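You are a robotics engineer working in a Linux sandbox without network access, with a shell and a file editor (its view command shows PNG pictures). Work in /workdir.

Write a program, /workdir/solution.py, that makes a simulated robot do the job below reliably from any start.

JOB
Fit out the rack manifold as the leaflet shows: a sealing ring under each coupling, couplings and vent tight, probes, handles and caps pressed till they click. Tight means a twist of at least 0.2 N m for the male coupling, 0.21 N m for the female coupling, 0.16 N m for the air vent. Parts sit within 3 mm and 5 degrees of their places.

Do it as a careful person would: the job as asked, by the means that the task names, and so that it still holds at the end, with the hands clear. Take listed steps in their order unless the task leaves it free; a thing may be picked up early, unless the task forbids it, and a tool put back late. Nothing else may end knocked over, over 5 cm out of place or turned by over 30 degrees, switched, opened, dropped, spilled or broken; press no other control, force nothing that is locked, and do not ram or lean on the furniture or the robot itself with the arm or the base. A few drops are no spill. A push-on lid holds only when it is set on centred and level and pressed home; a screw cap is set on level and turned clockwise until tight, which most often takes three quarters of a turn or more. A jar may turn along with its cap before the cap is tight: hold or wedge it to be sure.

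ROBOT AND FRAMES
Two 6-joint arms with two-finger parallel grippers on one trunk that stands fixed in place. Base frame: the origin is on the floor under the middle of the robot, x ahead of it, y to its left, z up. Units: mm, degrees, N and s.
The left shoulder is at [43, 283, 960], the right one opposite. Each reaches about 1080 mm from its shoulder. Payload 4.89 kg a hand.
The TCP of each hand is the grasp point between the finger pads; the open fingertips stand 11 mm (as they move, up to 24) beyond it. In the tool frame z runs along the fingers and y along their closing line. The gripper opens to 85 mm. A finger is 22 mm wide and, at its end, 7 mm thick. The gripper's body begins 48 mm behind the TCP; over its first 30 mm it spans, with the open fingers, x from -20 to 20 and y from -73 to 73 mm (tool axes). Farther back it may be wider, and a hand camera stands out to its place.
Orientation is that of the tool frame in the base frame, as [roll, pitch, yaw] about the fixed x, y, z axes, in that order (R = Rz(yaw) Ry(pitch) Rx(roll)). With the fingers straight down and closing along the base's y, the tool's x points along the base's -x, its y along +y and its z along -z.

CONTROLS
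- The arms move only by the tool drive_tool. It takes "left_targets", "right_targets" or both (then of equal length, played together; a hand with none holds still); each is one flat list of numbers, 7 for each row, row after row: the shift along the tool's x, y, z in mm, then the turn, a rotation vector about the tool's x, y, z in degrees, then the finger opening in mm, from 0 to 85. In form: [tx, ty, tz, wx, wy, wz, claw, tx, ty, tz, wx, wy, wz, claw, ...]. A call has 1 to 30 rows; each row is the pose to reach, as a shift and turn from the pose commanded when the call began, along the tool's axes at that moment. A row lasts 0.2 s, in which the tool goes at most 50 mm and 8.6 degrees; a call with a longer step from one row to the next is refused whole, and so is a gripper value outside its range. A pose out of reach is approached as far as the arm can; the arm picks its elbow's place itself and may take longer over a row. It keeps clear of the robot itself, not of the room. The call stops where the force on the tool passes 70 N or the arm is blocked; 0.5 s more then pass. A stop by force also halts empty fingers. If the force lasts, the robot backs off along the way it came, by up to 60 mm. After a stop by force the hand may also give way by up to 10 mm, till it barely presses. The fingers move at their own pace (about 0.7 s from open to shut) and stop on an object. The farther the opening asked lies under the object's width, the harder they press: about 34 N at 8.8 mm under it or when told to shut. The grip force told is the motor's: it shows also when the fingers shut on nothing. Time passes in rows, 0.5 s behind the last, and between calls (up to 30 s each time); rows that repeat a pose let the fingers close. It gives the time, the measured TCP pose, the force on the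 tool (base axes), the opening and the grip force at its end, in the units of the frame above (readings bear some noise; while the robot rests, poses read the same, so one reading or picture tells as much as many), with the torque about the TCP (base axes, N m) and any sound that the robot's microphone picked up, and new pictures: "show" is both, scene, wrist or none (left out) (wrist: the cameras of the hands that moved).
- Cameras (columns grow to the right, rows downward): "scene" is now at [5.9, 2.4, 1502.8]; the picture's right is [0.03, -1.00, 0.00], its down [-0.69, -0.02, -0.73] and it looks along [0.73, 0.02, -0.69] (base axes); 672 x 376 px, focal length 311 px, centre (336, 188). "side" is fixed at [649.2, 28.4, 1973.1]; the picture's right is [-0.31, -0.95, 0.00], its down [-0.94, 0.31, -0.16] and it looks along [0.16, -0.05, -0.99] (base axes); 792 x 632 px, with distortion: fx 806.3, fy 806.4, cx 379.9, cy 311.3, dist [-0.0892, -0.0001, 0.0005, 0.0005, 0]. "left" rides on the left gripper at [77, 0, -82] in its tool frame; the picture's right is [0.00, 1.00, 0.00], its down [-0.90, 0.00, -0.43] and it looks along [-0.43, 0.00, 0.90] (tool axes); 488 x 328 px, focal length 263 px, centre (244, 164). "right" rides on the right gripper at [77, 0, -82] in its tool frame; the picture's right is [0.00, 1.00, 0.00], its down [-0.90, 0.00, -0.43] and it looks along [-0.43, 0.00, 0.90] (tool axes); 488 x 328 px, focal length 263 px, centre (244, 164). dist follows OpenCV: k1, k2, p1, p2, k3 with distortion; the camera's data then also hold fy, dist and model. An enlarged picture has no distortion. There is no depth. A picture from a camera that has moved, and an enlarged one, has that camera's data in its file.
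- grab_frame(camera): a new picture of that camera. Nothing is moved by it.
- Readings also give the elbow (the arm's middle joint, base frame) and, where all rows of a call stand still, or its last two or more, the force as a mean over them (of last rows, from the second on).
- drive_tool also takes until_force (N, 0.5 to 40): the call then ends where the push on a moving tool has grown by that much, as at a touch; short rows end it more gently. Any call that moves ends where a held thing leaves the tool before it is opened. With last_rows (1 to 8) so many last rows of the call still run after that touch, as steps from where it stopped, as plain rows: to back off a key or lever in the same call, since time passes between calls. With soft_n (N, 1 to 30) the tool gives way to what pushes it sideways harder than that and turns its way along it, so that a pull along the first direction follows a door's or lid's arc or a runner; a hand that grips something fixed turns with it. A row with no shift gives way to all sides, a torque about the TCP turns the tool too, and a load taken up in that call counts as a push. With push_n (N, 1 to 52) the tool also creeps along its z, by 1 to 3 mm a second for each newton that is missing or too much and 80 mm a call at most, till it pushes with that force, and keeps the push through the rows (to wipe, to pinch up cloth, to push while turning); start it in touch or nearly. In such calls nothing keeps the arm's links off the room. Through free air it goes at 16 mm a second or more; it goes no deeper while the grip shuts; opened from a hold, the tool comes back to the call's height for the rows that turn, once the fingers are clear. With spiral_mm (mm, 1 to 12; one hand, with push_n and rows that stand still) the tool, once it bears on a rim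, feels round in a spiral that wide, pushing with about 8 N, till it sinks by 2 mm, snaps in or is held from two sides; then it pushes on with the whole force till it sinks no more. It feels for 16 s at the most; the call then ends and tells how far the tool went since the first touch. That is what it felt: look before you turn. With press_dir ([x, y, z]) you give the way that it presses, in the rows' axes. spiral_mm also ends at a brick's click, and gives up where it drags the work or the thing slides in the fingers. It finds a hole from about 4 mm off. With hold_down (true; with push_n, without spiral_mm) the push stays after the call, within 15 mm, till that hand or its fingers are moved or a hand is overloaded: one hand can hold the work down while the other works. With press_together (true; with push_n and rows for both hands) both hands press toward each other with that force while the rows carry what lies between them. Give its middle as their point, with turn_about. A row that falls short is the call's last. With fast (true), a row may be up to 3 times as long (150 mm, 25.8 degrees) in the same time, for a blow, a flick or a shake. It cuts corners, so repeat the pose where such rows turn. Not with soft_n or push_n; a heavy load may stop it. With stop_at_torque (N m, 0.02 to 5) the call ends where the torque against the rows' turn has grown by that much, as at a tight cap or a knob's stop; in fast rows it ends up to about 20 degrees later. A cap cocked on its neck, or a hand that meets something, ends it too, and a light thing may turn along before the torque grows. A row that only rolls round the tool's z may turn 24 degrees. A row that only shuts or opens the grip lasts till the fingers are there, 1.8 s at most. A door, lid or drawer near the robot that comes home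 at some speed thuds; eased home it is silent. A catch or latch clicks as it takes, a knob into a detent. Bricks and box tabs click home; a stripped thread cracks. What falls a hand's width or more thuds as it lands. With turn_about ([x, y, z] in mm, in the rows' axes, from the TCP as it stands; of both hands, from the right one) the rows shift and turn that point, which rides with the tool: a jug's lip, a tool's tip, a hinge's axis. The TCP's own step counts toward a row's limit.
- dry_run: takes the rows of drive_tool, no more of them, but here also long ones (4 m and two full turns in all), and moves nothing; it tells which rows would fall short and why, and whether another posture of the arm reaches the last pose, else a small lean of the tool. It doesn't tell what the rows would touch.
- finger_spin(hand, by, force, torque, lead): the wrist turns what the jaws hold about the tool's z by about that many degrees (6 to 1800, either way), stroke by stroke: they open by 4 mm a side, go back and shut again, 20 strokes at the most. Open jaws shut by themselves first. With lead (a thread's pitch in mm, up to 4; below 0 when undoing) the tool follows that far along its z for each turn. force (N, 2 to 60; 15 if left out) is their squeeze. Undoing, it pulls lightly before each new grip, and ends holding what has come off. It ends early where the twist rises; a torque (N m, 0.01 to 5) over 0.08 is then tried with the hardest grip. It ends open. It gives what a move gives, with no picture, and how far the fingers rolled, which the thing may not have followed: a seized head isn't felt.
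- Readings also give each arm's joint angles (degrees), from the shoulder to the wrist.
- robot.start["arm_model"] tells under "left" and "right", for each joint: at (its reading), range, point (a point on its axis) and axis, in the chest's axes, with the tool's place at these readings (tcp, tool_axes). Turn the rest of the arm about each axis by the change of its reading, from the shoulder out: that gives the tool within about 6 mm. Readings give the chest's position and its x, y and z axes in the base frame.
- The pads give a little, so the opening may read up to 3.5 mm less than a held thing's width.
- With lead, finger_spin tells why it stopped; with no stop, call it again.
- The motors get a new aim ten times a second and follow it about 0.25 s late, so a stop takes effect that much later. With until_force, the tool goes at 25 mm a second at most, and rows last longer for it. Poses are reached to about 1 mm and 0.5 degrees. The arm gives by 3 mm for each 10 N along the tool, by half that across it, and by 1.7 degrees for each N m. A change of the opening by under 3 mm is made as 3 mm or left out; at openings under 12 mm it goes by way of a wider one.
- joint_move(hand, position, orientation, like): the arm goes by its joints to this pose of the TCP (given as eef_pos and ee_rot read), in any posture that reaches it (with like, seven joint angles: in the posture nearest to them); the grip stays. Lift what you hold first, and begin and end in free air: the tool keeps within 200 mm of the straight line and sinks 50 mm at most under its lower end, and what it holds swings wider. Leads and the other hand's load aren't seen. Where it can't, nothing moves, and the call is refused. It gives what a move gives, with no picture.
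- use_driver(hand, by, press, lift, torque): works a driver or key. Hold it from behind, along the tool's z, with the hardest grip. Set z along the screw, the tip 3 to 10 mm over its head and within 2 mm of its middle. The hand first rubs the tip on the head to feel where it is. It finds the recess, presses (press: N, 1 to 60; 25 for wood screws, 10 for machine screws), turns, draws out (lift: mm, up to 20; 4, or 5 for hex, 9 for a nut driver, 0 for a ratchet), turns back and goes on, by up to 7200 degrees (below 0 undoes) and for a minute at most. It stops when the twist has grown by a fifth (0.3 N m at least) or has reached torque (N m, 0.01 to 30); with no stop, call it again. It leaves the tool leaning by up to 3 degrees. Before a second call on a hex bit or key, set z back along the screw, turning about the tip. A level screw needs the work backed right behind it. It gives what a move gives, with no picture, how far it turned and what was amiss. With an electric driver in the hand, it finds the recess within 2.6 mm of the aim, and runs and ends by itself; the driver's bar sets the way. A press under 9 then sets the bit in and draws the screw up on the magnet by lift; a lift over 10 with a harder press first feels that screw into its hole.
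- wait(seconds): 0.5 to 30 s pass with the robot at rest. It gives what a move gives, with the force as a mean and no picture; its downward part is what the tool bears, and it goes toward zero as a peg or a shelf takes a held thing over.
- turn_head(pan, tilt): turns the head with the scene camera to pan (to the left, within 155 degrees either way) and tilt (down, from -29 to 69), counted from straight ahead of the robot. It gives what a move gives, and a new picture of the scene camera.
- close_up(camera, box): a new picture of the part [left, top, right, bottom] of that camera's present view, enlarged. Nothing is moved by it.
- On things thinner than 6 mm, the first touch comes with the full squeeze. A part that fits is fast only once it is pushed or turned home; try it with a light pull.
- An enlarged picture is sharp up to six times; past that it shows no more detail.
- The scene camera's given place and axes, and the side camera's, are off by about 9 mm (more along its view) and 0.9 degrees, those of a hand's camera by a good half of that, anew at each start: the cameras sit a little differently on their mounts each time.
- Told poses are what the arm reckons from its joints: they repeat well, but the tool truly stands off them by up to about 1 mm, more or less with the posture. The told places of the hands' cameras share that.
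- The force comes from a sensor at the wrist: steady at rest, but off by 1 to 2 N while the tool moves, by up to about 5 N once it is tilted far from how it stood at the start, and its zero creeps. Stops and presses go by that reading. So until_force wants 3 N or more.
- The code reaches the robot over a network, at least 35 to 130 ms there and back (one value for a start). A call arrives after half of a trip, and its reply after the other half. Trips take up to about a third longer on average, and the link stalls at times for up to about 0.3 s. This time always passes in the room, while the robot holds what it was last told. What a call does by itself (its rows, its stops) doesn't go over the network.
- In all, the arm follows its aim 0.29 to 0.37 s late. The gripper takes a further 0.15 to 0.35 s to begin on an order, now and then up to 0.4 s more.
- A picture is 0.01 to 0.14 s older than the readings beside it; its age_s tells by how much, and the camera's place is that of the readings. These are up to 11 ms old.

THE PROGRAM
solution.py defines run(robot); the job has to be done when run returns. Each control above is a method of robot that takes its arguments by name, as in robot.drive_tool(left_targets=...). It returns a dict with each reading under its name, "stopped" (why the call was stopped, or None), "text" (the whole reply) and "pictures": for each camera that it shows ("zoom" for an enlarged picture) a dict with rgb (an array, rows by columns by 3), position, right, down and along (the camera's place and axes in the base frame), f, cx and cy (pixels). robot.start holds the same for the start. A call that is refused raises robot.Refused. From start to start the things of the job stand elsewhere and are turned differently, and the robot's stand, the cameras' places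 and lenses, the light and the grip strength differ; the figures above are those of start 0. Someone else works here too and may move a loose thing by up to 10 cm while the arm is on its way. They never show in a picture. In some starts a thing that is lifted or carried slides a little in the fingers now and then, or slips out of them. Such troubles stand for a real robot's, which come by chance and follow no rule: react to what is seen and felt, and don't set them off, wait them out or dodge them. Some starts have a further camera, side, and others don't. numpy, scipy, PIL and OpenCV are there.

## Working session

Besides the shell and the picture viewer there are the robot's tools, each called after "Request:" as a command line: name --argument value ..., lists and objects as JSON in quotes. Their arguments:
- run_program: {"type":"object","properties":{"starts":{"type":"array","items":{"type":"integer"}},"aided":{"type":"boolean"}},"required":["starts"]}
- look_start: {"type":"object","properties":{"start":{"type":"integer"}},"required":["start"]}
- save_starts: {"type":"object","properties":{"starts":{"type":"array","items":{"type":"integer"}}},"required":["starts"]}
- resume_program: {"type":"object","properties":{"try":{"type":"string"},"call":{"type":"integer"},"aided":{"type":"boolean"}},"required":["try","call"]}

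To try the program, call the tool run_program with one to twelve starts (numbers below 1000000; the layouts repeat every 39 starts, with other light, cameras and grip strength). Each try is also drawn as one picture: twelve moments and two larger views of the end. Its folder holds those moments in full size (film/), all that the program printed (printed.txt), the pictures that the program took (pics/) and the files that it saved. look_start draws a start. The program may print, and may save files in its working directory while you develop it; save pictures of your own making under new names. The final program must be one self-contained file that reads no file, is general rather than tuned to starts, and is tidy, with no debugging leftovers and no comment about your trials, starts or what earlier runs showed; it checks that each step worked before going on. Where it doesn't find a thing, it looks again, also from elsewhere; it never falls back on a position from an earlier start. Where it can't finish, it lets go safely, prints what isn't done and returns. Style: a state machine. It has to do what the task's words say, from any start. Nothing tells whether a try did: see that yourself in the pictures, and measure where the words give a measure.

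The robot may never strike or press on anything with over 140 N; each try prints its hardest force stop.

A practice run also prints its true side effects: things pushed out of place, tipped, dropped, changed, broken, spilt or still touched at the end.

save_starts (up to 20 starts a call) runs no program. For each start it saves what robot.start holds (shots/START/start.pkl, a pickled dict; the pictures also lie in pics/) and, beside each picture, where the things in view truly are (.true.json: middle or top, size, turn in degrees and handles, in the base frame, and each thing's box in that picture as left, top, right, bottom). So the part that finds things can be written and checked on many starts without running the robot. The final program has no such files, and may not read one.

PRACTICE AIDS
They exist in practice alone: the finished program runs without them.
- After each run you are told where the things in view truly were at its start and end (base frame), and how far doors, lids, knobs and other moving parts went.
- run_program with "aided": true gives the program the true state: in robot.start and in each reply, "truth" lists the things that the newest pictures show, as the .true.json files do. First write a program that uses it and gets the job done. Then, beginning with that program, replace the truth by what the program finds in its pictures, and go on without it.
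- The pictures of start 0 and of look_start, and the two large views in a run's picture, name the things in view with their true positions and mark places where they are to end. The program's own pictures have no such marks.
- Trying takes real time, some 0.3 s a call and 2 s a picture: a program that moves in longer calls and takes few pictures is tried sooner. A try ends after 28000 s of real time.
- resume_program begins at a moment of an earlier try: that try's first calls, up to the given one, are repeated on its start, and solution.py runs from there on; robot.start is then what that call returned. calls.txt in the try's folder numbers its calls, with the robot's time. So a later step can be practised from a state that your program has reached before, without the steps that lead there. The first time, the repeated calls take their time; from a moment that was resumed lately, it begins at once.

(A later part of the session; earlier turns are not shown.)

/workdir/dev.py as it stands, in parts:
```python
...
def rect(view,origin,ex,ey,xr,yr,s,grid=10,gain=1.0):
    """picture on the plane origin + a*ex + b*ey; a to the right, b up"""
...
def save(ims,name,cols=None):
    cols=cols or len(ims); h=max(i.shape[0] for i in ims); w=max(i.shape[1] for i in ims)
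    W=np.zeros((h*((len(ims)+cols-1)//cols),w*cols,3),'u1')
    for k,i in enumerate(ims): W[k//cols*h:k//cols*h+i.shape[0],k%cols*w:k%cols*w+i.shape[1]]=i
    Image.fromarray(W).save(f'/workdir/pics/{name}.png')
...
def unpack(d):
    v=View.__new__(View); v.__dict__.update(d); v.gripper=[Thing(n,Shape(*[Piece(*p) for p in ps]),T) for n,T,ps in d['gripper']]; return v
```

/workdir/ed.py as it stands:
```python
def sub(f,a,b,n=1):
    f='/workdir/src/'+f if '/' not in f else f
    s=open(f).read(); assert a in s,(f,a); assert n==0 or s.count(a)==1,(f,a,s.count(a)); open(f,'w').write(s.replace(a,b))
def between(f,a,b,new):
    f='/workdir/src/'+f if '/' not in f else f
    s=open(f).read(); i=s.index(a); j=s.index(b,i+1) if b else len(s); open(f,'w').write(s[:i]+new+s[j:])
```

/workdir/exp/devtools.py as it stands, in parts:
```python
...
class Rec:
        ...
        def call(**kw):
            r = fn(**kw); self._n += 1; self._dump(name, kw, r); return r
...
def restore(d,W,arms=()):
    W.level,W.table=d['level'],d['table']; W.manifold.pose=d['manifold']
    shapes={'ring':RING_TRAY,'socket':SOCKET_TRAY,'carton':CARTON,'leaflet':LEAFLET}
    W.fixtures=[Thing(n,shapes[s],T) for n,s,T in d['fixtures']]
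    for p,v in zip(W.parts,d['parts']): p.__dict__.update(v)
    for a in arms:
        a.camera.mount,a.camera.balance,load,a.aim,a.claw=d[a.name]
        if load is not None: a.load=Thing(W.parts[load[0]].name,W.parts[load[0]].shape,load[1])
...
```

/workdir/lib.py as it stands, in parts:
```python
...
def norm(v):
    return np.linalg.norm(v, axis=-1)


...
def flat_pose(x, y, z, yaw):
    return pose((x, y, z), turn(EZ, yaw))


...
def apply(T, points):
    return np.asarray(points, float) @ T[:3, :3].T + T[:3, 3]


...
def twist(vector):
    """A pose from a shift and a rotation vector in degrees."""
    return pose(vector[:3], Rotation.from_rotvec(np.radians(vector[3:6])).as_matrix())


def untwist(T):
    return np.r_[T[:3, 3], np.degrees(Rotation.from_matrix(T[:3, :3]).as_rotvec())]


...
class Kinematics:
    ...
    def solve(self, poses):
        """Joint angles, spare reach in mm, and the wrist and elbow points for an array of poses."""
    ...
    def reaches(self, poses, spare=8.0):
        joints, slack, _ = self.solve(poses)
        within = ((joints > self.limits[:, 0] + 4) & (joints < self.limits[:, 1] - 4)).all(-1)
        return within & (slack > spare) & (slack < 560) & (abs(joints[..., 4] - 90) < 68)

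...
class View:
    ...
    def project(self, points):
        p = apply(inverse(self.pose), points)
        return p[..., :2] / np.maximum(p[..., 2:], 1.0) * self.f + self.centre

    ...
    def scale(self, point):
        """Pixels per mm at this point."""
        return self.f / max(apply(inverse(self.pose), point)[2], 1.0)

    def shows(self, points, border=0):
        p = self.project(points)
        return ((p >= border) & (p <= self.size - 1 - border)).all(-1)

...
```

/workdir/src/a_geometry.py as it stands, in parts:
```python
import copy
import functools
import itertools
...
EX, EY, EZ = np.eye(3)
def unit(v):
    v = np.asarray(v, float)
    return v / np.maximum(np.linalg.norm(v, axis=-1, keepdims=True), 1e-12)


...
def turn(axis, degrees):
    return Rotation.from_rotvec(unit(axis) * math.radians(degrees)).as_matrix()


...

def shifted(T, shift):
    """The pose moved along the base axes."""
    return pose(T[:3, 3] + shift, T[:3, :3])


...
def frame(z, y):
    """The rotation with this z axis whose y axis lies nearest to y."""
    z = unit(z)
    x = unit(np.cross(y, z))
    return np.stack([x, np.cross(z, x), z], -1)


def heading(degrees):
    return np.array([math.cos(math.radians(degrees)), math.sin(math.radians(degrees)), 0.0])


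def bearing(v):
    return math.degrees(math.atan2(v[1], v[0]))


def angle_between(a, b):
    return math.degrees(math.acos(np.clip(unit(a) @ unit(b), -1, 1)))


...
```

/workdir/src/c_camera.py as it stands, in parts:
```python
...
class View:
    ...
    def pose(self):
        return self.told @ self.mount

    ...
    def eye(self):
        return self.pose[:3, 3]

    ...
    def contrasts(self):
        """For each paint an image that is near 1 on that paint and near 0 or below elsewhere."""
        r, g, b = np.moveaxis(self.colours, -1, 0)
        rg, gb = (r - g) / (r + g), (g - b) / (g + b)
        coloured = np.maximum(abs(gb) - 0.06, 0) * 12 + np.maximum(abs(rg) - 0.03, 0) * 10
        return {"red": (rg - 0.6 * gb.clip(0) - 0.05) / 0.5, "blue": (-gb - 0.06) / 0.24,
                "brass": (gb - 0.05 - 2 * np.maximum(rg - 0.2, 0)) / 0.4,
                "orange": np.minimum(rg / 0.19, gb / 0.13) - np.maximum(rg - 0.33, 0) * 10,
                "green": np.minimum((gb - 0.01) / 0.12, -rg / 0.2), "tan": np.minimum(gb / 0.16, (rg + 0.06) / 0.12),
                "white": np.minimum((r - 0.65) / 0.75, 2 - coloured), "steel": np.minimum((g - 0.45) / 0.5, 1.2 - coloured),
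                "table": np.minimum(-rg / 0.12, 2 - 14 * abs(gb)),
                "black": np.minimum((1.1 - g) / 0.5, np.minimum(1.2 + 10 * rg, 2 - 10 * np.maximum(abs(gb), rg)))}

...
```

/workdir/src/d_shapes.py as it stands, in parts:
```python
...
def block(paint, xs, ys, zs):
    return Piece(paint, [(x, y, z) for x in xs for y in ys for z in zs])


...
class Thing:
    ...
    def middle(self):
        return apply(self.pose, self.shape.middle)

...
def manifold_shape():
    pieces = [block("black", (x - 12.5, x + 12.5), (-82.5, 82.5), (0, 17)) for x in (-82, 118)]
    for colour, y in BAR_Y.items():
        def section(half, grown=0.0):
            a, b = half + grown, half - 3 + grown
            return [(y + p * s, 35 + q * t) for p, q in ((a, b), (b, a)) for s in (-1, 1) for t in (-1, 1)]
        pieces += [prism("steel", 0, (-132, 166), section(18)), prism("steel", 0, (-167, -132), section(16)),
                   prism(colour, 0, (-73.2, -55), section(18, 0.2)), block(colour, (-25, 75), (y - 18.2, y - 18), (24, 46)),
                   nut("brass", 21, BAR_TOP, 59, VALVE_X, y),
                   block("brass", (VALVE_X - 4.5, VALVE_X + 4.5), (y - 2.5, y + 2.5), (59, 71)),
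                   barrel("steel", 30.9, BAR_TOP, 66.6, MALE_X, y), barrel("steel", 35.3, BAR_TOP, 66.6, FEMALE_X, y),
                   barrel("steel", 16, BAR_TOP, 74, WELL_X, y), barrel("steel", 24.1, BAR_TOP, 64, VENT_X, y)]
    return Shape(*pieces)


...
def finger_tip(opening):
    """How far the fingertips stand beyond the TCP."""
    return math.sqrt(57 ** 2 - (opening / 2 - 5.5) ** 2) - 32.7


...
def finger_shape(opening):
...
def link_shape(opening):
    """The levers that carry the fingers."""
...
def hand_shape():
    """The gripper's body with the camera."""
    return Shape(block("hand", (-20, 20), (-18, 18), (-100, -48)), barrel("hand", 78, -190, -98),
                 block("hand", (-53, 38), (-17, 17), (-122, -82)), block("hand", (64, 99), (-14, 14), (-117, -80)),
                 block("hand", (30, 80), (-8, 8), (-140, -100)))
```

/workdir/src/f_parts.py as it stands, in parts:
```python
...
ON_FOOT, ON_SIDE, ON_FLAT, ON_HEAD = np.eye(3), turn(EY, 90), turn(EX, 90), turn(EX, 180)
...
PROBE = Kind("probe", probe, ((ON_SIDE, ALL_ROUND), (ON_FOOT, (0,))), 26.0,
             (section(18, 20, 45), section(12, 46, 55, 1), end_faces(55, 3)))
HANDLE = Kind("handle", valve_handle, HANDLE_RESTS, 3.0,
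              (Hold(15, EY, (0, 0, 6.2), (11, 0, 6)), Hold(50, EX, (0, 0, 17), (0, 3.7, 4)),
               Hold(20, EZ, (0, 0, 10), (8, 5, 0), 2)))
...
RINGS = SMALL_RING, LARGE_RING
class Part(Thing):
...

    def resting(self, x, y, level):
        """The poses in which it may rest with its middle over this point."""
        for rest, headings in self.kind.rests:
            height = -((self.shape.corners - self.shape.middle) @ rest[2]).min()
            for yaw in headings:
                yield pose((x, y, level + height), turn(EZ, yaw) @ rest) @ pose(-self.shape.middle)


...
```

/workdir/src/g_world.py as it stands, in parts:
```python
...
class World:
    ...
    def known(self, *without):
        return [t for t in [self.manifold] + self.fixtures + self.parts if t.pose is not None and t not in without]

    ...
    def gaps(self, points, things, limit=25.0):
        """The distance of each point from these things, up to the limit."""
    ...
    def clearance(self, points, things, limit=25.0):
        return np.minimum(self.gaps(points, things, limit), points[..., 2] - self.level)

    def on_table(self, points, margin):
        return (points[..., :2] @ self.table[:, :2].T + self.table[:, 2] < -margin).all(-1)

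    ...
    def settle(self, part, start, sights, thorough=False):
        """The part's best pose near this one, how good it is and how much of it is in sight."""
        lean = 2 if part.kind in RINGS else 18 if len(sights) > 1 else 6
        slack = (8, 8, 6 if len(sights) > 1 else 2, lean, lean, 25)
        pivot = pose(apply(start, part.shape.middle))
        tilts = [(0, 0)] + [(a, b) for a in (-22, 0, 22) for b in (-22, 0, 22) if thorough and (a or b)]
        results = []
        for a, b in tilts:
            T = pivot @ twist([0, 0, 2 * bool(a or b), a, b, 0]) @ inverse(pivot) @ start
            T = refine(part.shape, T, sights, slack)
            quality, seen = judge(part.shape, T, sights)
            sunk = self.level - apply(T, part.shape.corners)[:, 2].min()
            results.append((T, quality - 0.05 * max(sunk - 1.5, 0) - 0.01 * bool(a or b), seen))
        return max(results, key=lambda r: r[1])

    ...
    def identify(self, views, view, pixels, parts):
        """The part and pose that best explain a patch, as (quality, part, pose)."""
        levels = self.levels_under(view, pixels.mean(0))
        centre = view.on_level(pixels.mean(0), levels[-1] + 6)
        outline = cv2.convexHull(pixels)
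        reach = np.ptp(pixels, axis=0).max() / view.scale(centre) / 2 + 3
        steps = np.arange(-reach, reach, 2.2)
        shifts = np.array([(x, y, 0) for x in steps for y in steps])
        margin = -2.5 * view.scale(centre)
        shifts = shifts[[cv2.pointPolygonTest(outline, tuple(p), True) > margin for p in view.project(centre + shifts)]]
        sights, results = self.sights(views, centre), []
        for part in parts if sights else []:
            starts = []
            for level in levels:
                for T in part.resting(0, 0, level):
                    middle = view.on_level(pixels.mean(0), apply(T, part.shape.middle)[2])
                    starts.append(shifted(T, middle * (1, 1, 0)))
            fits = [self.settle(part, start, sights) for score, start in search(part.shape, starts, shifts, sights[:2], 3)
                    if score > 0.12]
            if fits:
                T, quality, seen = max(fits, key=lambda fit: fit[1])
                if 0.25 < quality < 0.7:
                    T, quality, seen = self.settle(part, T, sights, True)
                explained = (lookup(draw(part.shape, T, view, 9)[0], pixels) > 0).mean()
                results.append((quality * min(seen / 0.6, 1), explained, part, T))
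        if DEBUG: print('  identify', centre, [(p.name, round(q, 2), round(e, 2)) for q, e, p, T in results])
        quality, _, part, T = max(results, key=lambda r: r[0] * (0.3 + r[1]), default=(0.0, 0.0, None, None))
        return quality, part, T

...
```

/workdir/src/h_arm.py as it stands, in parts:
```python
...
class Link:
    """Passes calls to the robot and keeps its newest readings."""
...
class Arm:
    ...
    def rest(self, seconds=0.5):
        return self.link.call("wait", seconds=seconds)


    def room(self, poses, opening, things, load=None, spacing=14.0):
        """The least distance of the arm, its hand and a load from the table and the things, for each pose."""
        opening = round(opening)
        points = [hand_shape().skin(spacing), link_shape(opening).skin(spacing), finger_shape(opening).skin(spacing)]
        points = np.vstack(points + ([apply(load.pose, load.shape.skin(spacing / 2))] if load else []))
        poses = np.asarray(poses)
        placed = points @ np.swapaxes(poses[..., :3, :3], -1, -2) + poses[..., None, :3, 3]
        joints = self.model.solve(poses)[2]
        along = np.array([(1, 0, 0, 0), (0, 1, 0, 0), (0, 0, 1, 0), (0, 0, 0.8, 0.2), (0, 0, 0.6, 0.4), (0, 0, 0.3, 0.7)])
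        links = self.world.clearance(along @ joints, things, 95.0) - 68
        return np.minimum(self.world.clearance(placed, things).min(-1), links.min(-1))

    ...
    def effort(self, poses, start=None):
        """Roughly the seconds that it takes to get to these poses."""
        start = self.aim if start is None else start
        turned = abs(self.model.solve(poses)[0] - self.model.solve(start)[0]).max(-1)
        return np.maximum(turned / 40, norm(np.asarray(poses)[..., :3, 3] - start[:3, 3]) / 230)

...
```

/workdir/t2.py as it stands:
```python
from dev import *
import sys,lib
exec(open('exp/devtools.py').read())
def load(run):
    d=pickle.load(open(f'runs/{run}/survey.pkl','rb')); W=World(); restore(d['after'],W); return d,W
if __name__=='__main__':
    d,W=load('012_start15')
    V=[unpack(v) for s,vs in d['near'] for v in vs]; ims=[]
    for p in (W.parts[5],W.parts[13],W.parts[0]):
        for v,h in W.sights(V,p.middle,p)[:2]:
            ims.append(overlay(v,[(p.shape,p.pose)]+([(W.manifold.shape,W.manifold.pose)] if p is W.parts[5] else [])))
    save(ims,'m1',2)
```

View /workdir/pics/m1.png

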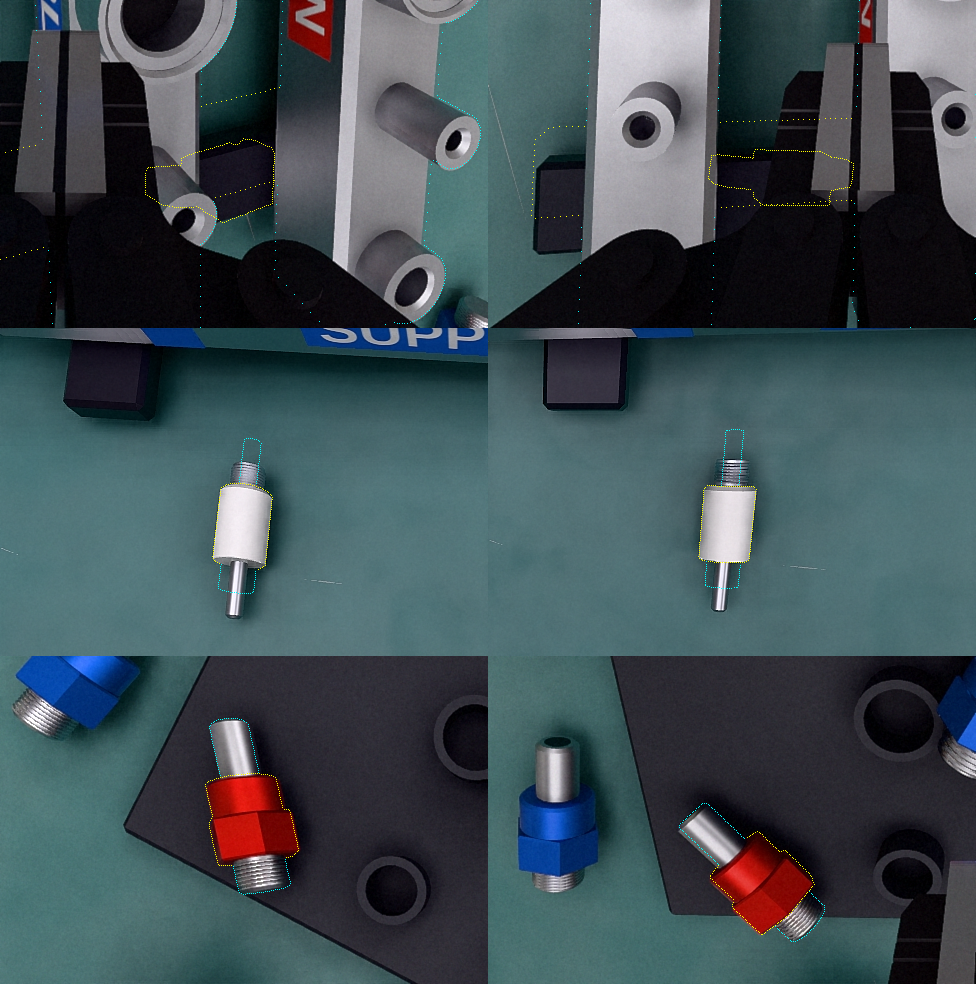

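```bash
cd /workdir && cat > t3.py <<'E'
from t2 import *
ims=[]
for run in ('012_start15','012_start0'):
    d,W=load(run); M=W.manifold.pose
    V=[unpack(v) for v in d['wide']]
    for x in (-82,125):
        p=apply(M,(x,0,17)); v=min((v for v in V if v.shows(p,60)),key=lambda v:norm((v.eye-p)[:2]*np.abs(M[:2,0])))
        ims.append(rect(v,apply(M,(0,0,17)),M[:3,0],M[:3,1],(x-40,x+40),(-100,100),3.5,10,1.6))
save(ims,'m1')
# bundle: port coordinates
data=[]
for run in ('012_start15','012_start0'):
    d,W=load(run)
    for h in ('left','right'):
        data.append((d[h+'M'],d['after'][h][0],[(unpack(v),p,px) for v,p,px in d[h]])); print(untwist(d['after'][h][0]),untwist(d[h+'M']))
def res(x):
    out=[]
    for k,(M,m,S) in enumerate(data):
        y=x[1+9*k:10+9*k]; mount=m@twist(y[:6]); T=M@flat_pose(y[6],y[7],0,y[8])
        for v,p,px in S:
            v.mount=mount; P=apply(T,(p[0]*(1+x[0]/100),p[1]*(1+x[0]/100),p[2])); out.append((v.project(P)-px)/v.scale(P))
    return np.concatenate(out+[0.01*x])
f=least_squares(res,np.zeros(37),loss='soft_l1',f_scale=0.3); print(f.x[0],f.x[1:].reshape(4,9))
E
python3 t3.py
```

```text
[-3.5   5.25 -1.95  0.06  0.46  0.17] [790.03  67.84 739.87  -0.     0.   -90.01]
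[ 2.06 -4.4   3.95 -0.1  -0.43 -0.27] [790.57  69.96 740.37   0.     0.   -90.09]
[ -0.38   1.71 -12.33  -0.72  -0.22  -0.21] [790.79  17.87 740.27   0.     0.   -90.08]
[-4.71 -0.05 -7.88 -0.02 -0.46 -0.05] [791.08  19.65 740.07   0.     0.   -90.41]
-0.9351987326979408 [[-11.24   1.77   2.3    0.21   3.87  -8.23   0.5    0.25   9.09]
 [  0.73   0.62   1.68   0.18  -0.23   0.46   0.82   0.73  -0.51]
 [-12.72   1.49   2.37   0.12   4.06  -8.37   0.04   0.04   9.3 ]
 [  3.98   0.43   1.68   0.19  -1.21   2.55   1.22   4.75  -2.81]]
```

View /workdir/pics/m1.png

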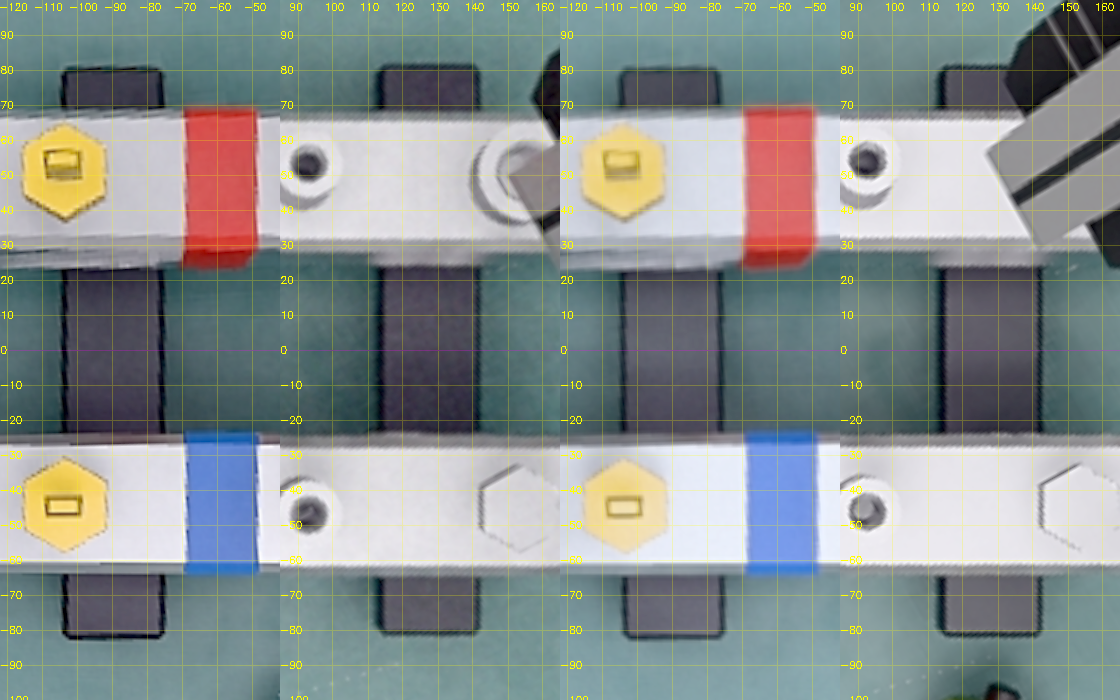

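```bash
cd /workdir && python3 - <<'E'
from ed import *
sub('d_shapes.py','block("black", (x - 12.5, x + 12.5), (-82.5, 82.5), (0, 17)) for x in (-82, 118)]','block("black", xs, (-82, 82), (0, 17)) for xs in ((-104, -75), (113.5, 143))]')
sub('c_camera.py','"blue": (-gb - 0.06) / 0.24,','"blue": np.minimum((-gb - 0.06) / 0.24, (b - g) / 0.25),')
sub('g_world.py','''            sunk = self.level - apply(T, part.shape.corners)[:, 2].min()
            results.append((T, quality - 0.05 * max(sunk - 1.5, 0) - 0.01 * bool(a or b), seen))''','''            sunk = -self.clearance(apply(T, part.shape.skin(5.0)), [self.manifold] + self.fixtures, 3.0).min()
            results.append((T, quality - 0.05 * max(sunk - 2.5, 0) - 0.01 * bool(a or b), seen))''')
sub('g_world.py','''                T, quality, seen = max(fits, key=lambda fit: fit[1])
''','''                if part.kind not in RINGS:
                    fits.append(self.settle(part, max(fits, key=lambda fit: fit[1])[0] @ part.end_for_end(), sights))
                T, quality, seen = max(fits, key=lambda fit: fit[1])
''')
sub('f_parts.py','''    def resting(self''','''    def end_for_end(self):
        """The half turn that swaps its ends and leaves its coloured stretch in place."""
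        heights = np.concatenate([piece.corners[:, 2] for piece in self.shape.pieces if piece.paint == self.colour])
        return pose((0, 0, heights.min() + heights.max()), ON_HEAD)

    def resting(self''')
sub('h_arm.py','''    def room(self, poses, opening, things, load=None, spacing=14.0):
        """The least distance of the arm, its hand and a load from the table and the things, for each pose."""
        opening = round(opening)
        points = [hand_shape().skin(spacing), link_shape(opening).skin(spacing), finger_shape(opening).skin(spacing)]
        points = np.vstack(points + ([apply(load.pose, load.shape.skin(spacing / 2))] if load else []))
        poses = np.asarray(poses)
        placed = points @ np.swapaxes(poses[..., :3, :3], -1, -2) + poses[..., None, :3, 3]
''','''    def room(self, poses, opening, things, load=None, spacing=14.0, fingers=True):
        """The least distance of the arm, its hand and a load from the table and the things, for each pose."""
        shapes = [hand_shape(), link_shape(round(opening))] + [finger_shape(round(opening))] * fingers
        points = [shape.skin(spacing) for shape in shapes] + ([apply(load.pose, load.shape.skin(spacing / 2))] if load else [])
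        placed = carried(poses, np.vstack(points))
''')
sub('h_arm.py','''        return self.link.call("wait", seconds=seconds)

''','''        return self.link.call("wait", seconds=seconds)
''')
sub('a_geometry.py','''def shifted(T, shift):
    """The pose moved along the base axes."""
    return pose(T[:3, 3] + shift, T[:3, :3])
''','''def carried(poses, points):
    """The points as each of an array of poses carries them."""
    poses = np.asarray(poses)
    return points @ np.swapaxes(poses[..., :3, :3], -1, -2) + poses[..., None, :3, 3]


def shifted(T, shift):
    """The pose moved along the base axes; an array of shifts gives an array of poses."""
    shift = np.asarray(shift, float)
    moved = np.array(np.broadcast_to(T, np.broadcast_shapes(np.shape(T), shift.shape[:-1] + (4, 4))))
    moved[..., :3, 3] += shift
    return moved
''')
E
cat > src/k_grips.py <<'E'


# ---------------------------------------------------------------------------
# Planning how to take a part and where to set it down
# ---------------------------------------------------------------------------

@dataclass
class Pick:
    """The grip is the tool's pose in the part's frame; the hand comes in and leaves along the way out."""
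    hold: Hold
    grip: np.ndarray
    opening: float
    way_out: np.ndarray
    cost: float


def spins(step):
    return np.array([flat_pose(0, 0, 0, a) for a in range(0, 360, step)])


@functools.lru_cache(None)
def grips_by(hold, shape):
    """For each direction of the fingers, the grips that meet this hold and nothing wider, with their costs."""
    patch = np.array(list(itertools.product(*(np.arange(-h, h + 0.01, 1.0) for h in hold.half))))
    skin = carried(spins(15)[:4] if hold.is_round else [np.eye(4)], shape.skin(2.0)).reshape(-1, 3) - hold.middle
    wider = skin[abs(skin @ hold.across) > hold.width / 2 + 0.5]
    u, depth = (a.reshape(-1, 1) for a in np.meshgrid(np.arange(-14, 14.1, 2), np.arange(-6, 22.1, 1.5)))
    groups = []
    for angle in range(0, 360, 10):
        for side in (1,) if hold.is_round else (1, -1):
            R = frame(turn(hold.across, angle) @ np.roll(hold.across, 1), side * hold.across)
            p, w = patch @ R, wider @ R
            touching = (abs(p[:, 0] - u) < 9.8) & (depth - p[:, 2] > 1.2) & (depth - p[:, 2] < 36)
            contact = touching.sum(1) if hold.is_round else 1.3 * np.sqrt(touching.sum(1))
            blocked = ((abs(w[:, 0] - u) < 12.2) & (depth - w[:, 2] > -1.2)).any(1) | (depth[:, 0] - (skin @ R)[:, 2].min() > 48)
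            good = (contact >= 6) & ~blocked
            centre = (touching @ patch)[good] / touching.sum(1)[good, None] + hold.middle
            costs = hold.cost + 3 * np.maximum(1 - contact[good] / 17, 0) + norm(centre - shape.middle) / 16
            offsets = np.c_[u, 0 * u, depth - finger_tip(hold.width)][good]
            if good.any():
                groups.append((shifted(pose(hold.middle, R), offsets @ R.T), costs))
    return groups


def any_grips(part, hold):
    """The grips by this hold that come from above, with their costs."""
    up = part.pose[2, :3]
    rolls = flat_pose(0, 0, 0, bearing(up)) @ spins(12) if hold.is_round else np.eye(4)[None]
    grips, costs = [np.zeros((0, 4, 4))], [np.zeros(0)]
    for group, cost in grips_by(hold, part.shape):
        for roll in rolls:
            _, slope, down = up @ (roll @ group[0])[:3, :3]
            if abs(slope) < 0.45 and down < -0.45:
                grips.append(roll @ group)
                costs.append(cost + (math.degrees(math.acos(-max(down, -1))) / 42) ** 2 + 6 * slope ** 2)
    return np.concatenate(grips), np.concatenate(costs)


def top_grips(part, tips):
    """The grips straight along the part's axis, with the fingertips at this height on it."""
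    hold = part.kind.holds[0]
    return spins(10 if hold.is_round else 180) @ pose((0, 0, tips + finger_tip(hold.width)), frame(-EZ, EY))


def way_out(arm, part, T, opening):
    """A direction in which hand and part can leave this pose, or None."""
    world, others = arm.world, arm.world.known(part)
    inward = unit((arm.base - T[:3, 3]) * (1, 1, 0))
    steps = np.array([0, 3, 7, 12, 18, 26, 36, 48, 60.0])[:, None]
    if arm.room(T[None], opening, others, spacing=9.0, fingers=False).min() < 3:
        return None
    for way in [EZ, -T[:3, 2], unit(EZ + 0.5 * inward)] + [unit(EZ + heading(a)) for a in range(0, 360, 60)]:
        poses = shifted(T, steps * way)
        load = world.clearance(carried(shifted(part.pose, steps * way), part.shape.skin(4.0)), others, 4.0).min(1)
        if (arm.model.reaches(poses, 5).all() and load.min() > min(load[0], 1.0) - 0.4
                and world.clearance(carried(poses, finger_shape(round(opening)).skin(3.0)), world.known(), 4.0).min() > 0.2
                and arm.room(poses[::2], opening, others, spacing=12.0, fingers=False).min() > 2.5):
            return way
    return None


def best_pick(arm, part, hold, grips, costs, onward, bound=np.inf):
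    """The cheapest of these grips that touches nothing else and from which onward(hold, grip) finds a way on."""
    world, others = arm.world, arm.world.known(part)
    poses = part.pose @ grips
    lowest = carried(poses, finger_shape(round(hold.width)).corners)[..., 2].min(-1) - world.level
    usable = arm.model.reaches(poses, 10) & (lowest > 0.25) & np.isfinite(costs)
    grips, poses = grips[usable], poses[usable]
    costs = costs[usable] + 1.5 * np.maximum(2.2 - lowest[usable], 0) + arm.effort(poses) / 8
    best, checks, failures = None, 0, collections.Counter()
    order = np.argsort(costs)
    for batch in np.split(order, range(400, len(order), 400)):
        if not len(batch) or costs[batch[0]] >= bound or checks > 60:
            break
        options, closed = [], None
        for gap, penalty in ((0, 0), (2.2, 1.6), (3.5, 0.7), (6, 0)):
            tips = finger_shape(round(min(hold.width + 2 * gap, 85))).skin(4.5)
            clear = world.gaps(carried(poses[batch], tips), others, 4.0).min(-1)
            closed = clear if closed is None else closed
            clear = np.minimum(clear, closed + 1)
            batch, clear, closed = batch[clear > 0.4], clear[clear > 0.4], closed[clear > 0.4]
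            if not len(batch):
                break
            options += [(costs[k] + penalty + 0.3 * (4 - c) ** 2, k, gap) for k, c in zip(batch, clear) if gap]
        for cost, k, gap in sorted(options):
            direction = tuple(np.round(grips[k, :3, 1:3], 2).ravel())
            if cost >= bound or checks > 60:
                break
            if failures[direction] < 3:
                opening = min(hold.width + 2 * gap, 85)
                further = onward(hold, grips[k])
                way = way_out(arm, part, poses[k], opening) if further is not None else None
                checks += further is not None
                failures[direction] += 1 if way is None else 3
                if way is not None and cost + further < bound:
                    best = Pick(hold, grips[k], opening, way, cost + further)
                    bound = best.cost
    return best


def free_spots(arm, part):
    """Places on the bare table where the arm has room to work, the best first, with their costs."""
    world = arm.world
    spots = np.array([(x, y, world.level) for x in np.arange(420, 1000, 20.0) for y in np.arange(-500, 501, 20.0)])
    spots = spots[world.on_table(spots, 55)]
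    room = world.gaps(spots + 8 * EZ, world.known(part), 150.0)
    costs = ((150 - room) / 55) ** 2 + ((norm((spots - arm.base)[:, :2]) - 600) / 130) ** 2
    costs += norm(spots - world.manifold.middle) / 400 + np.where(room < 45, np.inf, 0)
    chosen = []
    for k in np.argsort(costs):
        if np.isfinite(costs[k]) and len(chosen) < 5 and all(norm(spots[k] - spot) > 70 for spot, _ in chosen):
            chosen.append((spots[k], costs[k]))
    return chosen


def lying_up(part, grip):
    """The direction in the part that points up once it is laid down from this grip."""
    if part.kind is HANDLE:
        return -EY if grip[1, 2] > 0 else EY
    return unit(-grip[:3, 2] * (1, 1, 0) + 1e-6 * grip[:3, 0])


def best_place(arm, part, hold, grip, up, spots, start):
    """The tool's pose, and its cost, that sets the part down on a free spot with this direction of it up."""
    if up @ grip[:3, 2] > -0.25 or abs(up @ grip[:3, 1]) > 0.3 or not spots:
        return None
    world, others = arm.world, arm.world.known(part)
    rest = frame(up, np.roll(up, 1) + (0.1, 0.2, 0.3)).T
    height = -((part.shape.corners - part.shape.middle) @ up).min()
    held = spins(15) @ pose((0, 0, height), rest) @ pose(-part.shape.middle) @ grip
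    opening = min(hold.width + 14, 85)
    if min(carried(held[0], s.corners)[:, 2].min() - margin for s, margin in (
            (finger_shape(round(hold.width)), 0.8), (link_shape(round(opening)), 4), (hand_shape(), 6))) < 0:
        return None
    poses = np.concatenate([shifted(held, spot) for spot, _ in spots])
    costs = np.repeat([cost - spots[0][1] for _, cost in spots], len(held)) + arm.effort(poses, start) / 3
    costs += (np.maximum(abs(arm.model.solve(poses)[0][:, 4] - 90) - 35, 0) / 20) ** 2
    usable = np.flatnonzero(arm.model.reaches(poses, 25) & arm.model.reaches(shifted(poses, 70 * EZ), 15))
    for k in usable[np.argsort(costs[usable])][:40]:
        if arm.room(poses[k][None], opening, others, spacing=16.0, table=False).min() > 12:
            return poses[k], costs[k]
    return None


def plan_move(arm, part, stand):
    """A pick from which the part can be stood up, or else laid down, on a free spot."""
    spots, best = free_spots(arm, part), None

    def onward(hold, grip):
        place = best_place(arm, part, hold, grip, EZ if stand else lying_up(part, grip), spots, part.pose @ grip)
        return None if place is None else place[1] / 3

    for hold in part.kind.holds:
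        grips, costs = any_grips(part, hold)
        if stand:
            lean = np.degrees(np.arccos(-grips[:, 2, 2].clip(-1, 1)))
            costs = np.where((lean < 75) & (abs(grips[:, 2, 1]) < 0.1), costs + (lean / 50) ** 2, np.inf)
        best = best_pick(arm, part, hold, grips, costs, onward, best.cost if best else np.inf) or best
    return best
E
python3 - <<'E'
from ed import *
sub('a_geometry.py','import copy\n','import collections\nimport copy\n')
sub('h_arm.py','spacing=14.0, fingers=True):','spacing=14.0, fingers=True, table=True):')
sub('h_arm.py','''        return np.minimum(self.world.clearance(placed, things).min(-1), links.min(-1))''','''        hand = (self.world.clearance if table else self.world.gaps)(placed, things)
        return np.minimum(hand.min(-1), links.min(-1))''')
E
python3 build.py exp/e5.py && cat > t2.py <<'E'
from dev import *
import sys,lib,time
exec(open('exp/devtools.py').read())
class Stub:
    def __init__(s,n): s.start=pickle.load(open(f'/workdir/shots/{n%39}/start.pkl','rb'))
def load(run,key='after'):
    d=pickle.load(open(f'runs/{run}/survey.pkl','rb')); W=World(); link=Link(Stub(int(run.split('start')[1]))); arms=Arm(link,'left',W),Arm(link,'right',W)
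    restore(d[key],W,arms); return d,W,arms
def show(W):
    for p in W.parts: print(p.name, None if p.pose is None else (p.middle, p.pose[:3,2], round(float(p.quality),2)))
if __name__=='__main__':
  for run in sys.argv[1:]:
    d,W,arms=load(run)
    for p in W.parts:
        if p.kind in RINGS or p.pose is None or (p.pose[2,2]>0.99): continue
        a=arms[int(p.middle[1]<W.manifold.middle[1])]; t=time.time(); k=plan_move(a,p,p.kind is not PROBE)
        if k is None: print(p.name,'NONE',time.time()-t); continue
        T=p.pose@k.grip
        print(p.name,'w',k.hold.width,'open',k.opening,'cost %.1f'%k.cost,'tilt %.0f'%angle_between(T[:3,2],-EZ),'lean %.0f'%angle_between(k.grip[:3,2],-EZ),'cam z %.1f'%T[2,0],'way',k.way_out,'tip',apply(k.grip,(0,0,finger_tip(k.hold.width))),'%.1fs'%(time.time()-t))
E
python3 t2.py 012_start0 012_start15
```

```text
red male coupling NONE 0.40748071670532227
blue male coupling NONE 0.6991744041442871
red female coupling w 28.6 open 40.6 cost 3.6 tilt 19 lean 70 cam z -0.3 way [0. 0. 1.] tip [ 6.32  0.05 36.33] 0.5s
blue female coupling w 28.6 open 40.6 cost 3.0 tilt 29 lean 60 cam z -0.5 way [0. 0. 1.] tip [ 5.89  0.2  37.71] 0.4s
red handle NONE 0.18833637237548828
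blue handle w 50 open 62 cost 4.6 tilt 49 lean 40 cam z 0.8 way [0. 0. 1.] tip [0.   3.24 8.41] 0.2s
brass air vent w 32 open 44 cost 2.7 tilt 30 lean 60 cam z -0.5 way [0. 0. 1.] tip [ 3.49 -0.26 28.05] 0.5s
white probe w 18 open 30 cost 0.6 tilt 7 lean 80 cam z -0.1 way [0. 0. 1.] tip [ 3.34 -0.56 25.81] 0.4s
white probe w 12 open 24 cost 4.7 tilt 1 lean 90 cam z 0.0 way [0. 0. 1.] tip [ 1.5  -0.03 58.5 ] 1.4s
red male coupling w 22 open 34 cost 5.7 tilt 25 lean 70 cam z -0.4 way [0. 0. 1.] tip [ 4.14  0.08 38.  ] 0.4s
blue male coupling w 12 open 19.0 cost 6.0 tilt 24 lean 70 cam z -0.4 way [0. 0. 1.] tip [ 2.77 -0.16 49.75] 0.4s
red female coupling w 28.6 open 40.6 cost 3.3 tilt 37 lean 60 cam z -0.6 way [0. 0. 1.] tip [ 4.83  0.81 35.98] 0.4s
blue female coupling NONE 0.6558394432067871
red handle NONE 0.16610407829284668
blue handle NONE 0.128800630569458
blue large cap w 32 open 44 cost 1.5 tilt 9 lean 20 cam z -0.2 way [0. 0. 1.] tip [-0.81 -9.54  4.6 ] 0.3s
brass air vent w 32 open 44 cost 1.8 tilt 33 lean 40 cam z -0.5 way [0. 0. 1.] tip [ 1.58 -0.14 22.67] 0.3s
white probe w 18 open 30 cost 0.4 tilt 3 lean 90 cam z 0.0 way [0. 0. 1.] tip [ 1.4  -0.54 26.5 ] 0.3s
white probe w 18 open 30 cost 0.6 tilt 1 lean 90 cam z 0.0 way [0. 0. 1.] tip [ 1.5   0.06 26.5 ] 0.4s
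```

```bash
cd /workdir && cat > t3.py <<'E'
from t2 import *
d,W,arms=load('012_start0')
def dbg(p,a):
  for hold in p.kind.holds:
    g,c=any_grips(p,hold); P=p.pose@g; lean=np.degrees(np.arccos(-g[:,2,2].clip(-1,1)))
    low=carried(P,finger_shape(round(hold.width)).corners)[...,2].min(-1)-W.level
    ok=(lean<75)&(abs(g[:,2,1])<.1); print(p.name,hold.width,len(g),ok.sum(),(ok&(low>.25)).sum(),(ok&(low>.25)&a.model.reaches(P,10)).sum())
    ok&=(low>.25)&a.model.reaches(P,10)
    if ok.any():
      cl=W.gaps(carried(P[ok],finger_shape(round(hold.width+4.4)).skin(4.5)),W.known(p),4.).min(-1); print('  clear',(cl>.4).sum())
      idx=np.flatnonzero(ok)[cl>.4]; sp=free_spots(a,p)
      for k in idx[np.argsort(c[idx])][:8]:
        print('   ',round(lean[k]),round(c[k],1),P[k][2,:3],best_place(a,p,hold,g[k],EZ,sp,P[k]) is not None,way_out(a,p,P[k],hold.width+4.4),a.room(P[k][None],hold.width+4.4,W.known(p),fingers=False))
dbg(W.parts[0],arms[1]); dbg(W.parts[1],arms[1]); dbg(W.parts[4],arms[0])
E
python3 t3.py
```

```text
red male coupling 22 1342 402 264 260
  clear 0
red male coupling 12 5292 2332 1434 1381
  clear 0
red male coupling 16.4 210 0 0 0
red male coupling 57 4158 0 0 0
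blue male coupling 22 1300 360 12 12
  clear 12
    70 2.3 [ 0.43 -0.   -0.9 ] False None [4.6]
    70 2.3 [ 0.43 -0.   -0.9 ] False None [4.82]
    70 2.3 [-0.43 -0.   -0.9 ] True None [-5.84]
    70 2.3 [-0.43 -0.   -0.9 ] True None [-6.5]
    70 2.5 [-0.43 -0.   -0.9 ] True None [-5.96]
    70 2.5 [ 0.43 -0.   -0.9 ] False None [4.24]
    70 2.7 [ 0.43 -0.   -0.9 ] False None [3.58]
    70 2.7 [ 0.43 -0.   -0.9 ] False None [3.22]
blue male coupling 12 5010 2050 105 81
  clear 81
    70 2.0 [ 0.43 -0.   -0.9 ] False None [-0.66]
    70 2.0 [-0.43 -0.   -0.9 ] True None [-0.98]
    70 2.2 [-0.43 -0.   -0.9 ] True None [-1.84]
    70 2.2 [ 0.43 -0.   -0.9 ] False None [-1.68]
    70 2.8 [ 0.43 -0.   -0.9 ] False None [-1.96]
    70 2.8 [-0.43 -0.   -0.9 ] True None [-0.7]
    70 2.8 [ 0.43 -0.   -0.9 ] False None [-1.03]
    70 2.8 [ 0.43 -0.   -0.9 ] False None [-2.83]
blue male coupling 16.4 210 0 0 0
blue male coupling 57 4158 0 0 0
red handle 15 0 0 0 0
red handle 50 3792 946 96 96
  clear 82
    70 2.4 [ 0.57  0.04 -0.82] False None [-9.6]
    70 2.4 [-0.57 -0.04 -0.82] False None [-9.32]
    70 2.4 [-0.57 -0.04 -0.82] False None [-7.68]
    70 2.4 [ 0.57  0.04 -0.82] False None [-7.96]
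    70 2.6 [ 0.57  0.04 -0.82] False None [-6.32]
    70 2.6 [-0.57 -0.04 -0.82] False None [-6.34]
    70 2.7 [-0.57 -0.04 -0.82] False None [-6.45]
    70 2.7 [ 0.57  0.04 -0.82] False None [-6.02]
red handle 20 1408 0 0 0
```

```bash
cd /workdir && python3 - <<'E'
s=open('t2.py').read()
s=s.replace("        if k is None: print(p.name,'NONE',time.time()-t); continue","        if k is not None and '-a' not in sys.argv: continue\n        if k is None: k=plan_move(a,p,False); print('LAY',end=' ')\n        if k is None: print(p.name,'NONE',time.time()-t); continue").replace("for run in sys.argv[1:]:","for run in [a for a in sys.argv[1:] if a[0]!='-']:")
open('t2.py','w').write(s)
E
python3 t2.py 012_start0 012_start15; grep CHECK runs/012_start0/printed.txt
```

```text
LAY red male coupling w 22 open 34 cost 3.1 tilt 14 lean 100 cam z 0.1 way [0. 0. 1.] tip [ 1.54 -0.29 39.4 ] 0.8s
LAY blue male coupling w 22 open 34 cost 2.7 tilt 16 lean 80 cam z 0.3 way [0. 0. 1.] tip [ 2.86 -0.09 38.62] 0.8s
LAY red handle w 50 open 62 cost 2.6 tilt 16 lean 120 cam z 0.3 way [0. 0. 1.] tip [ 0.    1.4  25.43] 0.4s
LAY blue female coupling w 61 open 73 cost 3.5 tilt 2 lean 90 cam z 0.0 way [0. 0. 1.] tip [10.5 -2.  30.5] 1.8s
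LAY red handle w 20 open 32 cost 2.8 tilt 6 lean 90 cam z 0.1 way [0. 0. 1.] tip [ 0.78 -4.43 10.  ] 0.4s
LAY blue handle NONE 2.5116162300109863
CHECKPOINT 115 overview t 144.8 real 103
CHECKPOINT 202 stock t 246.9 real 198
```

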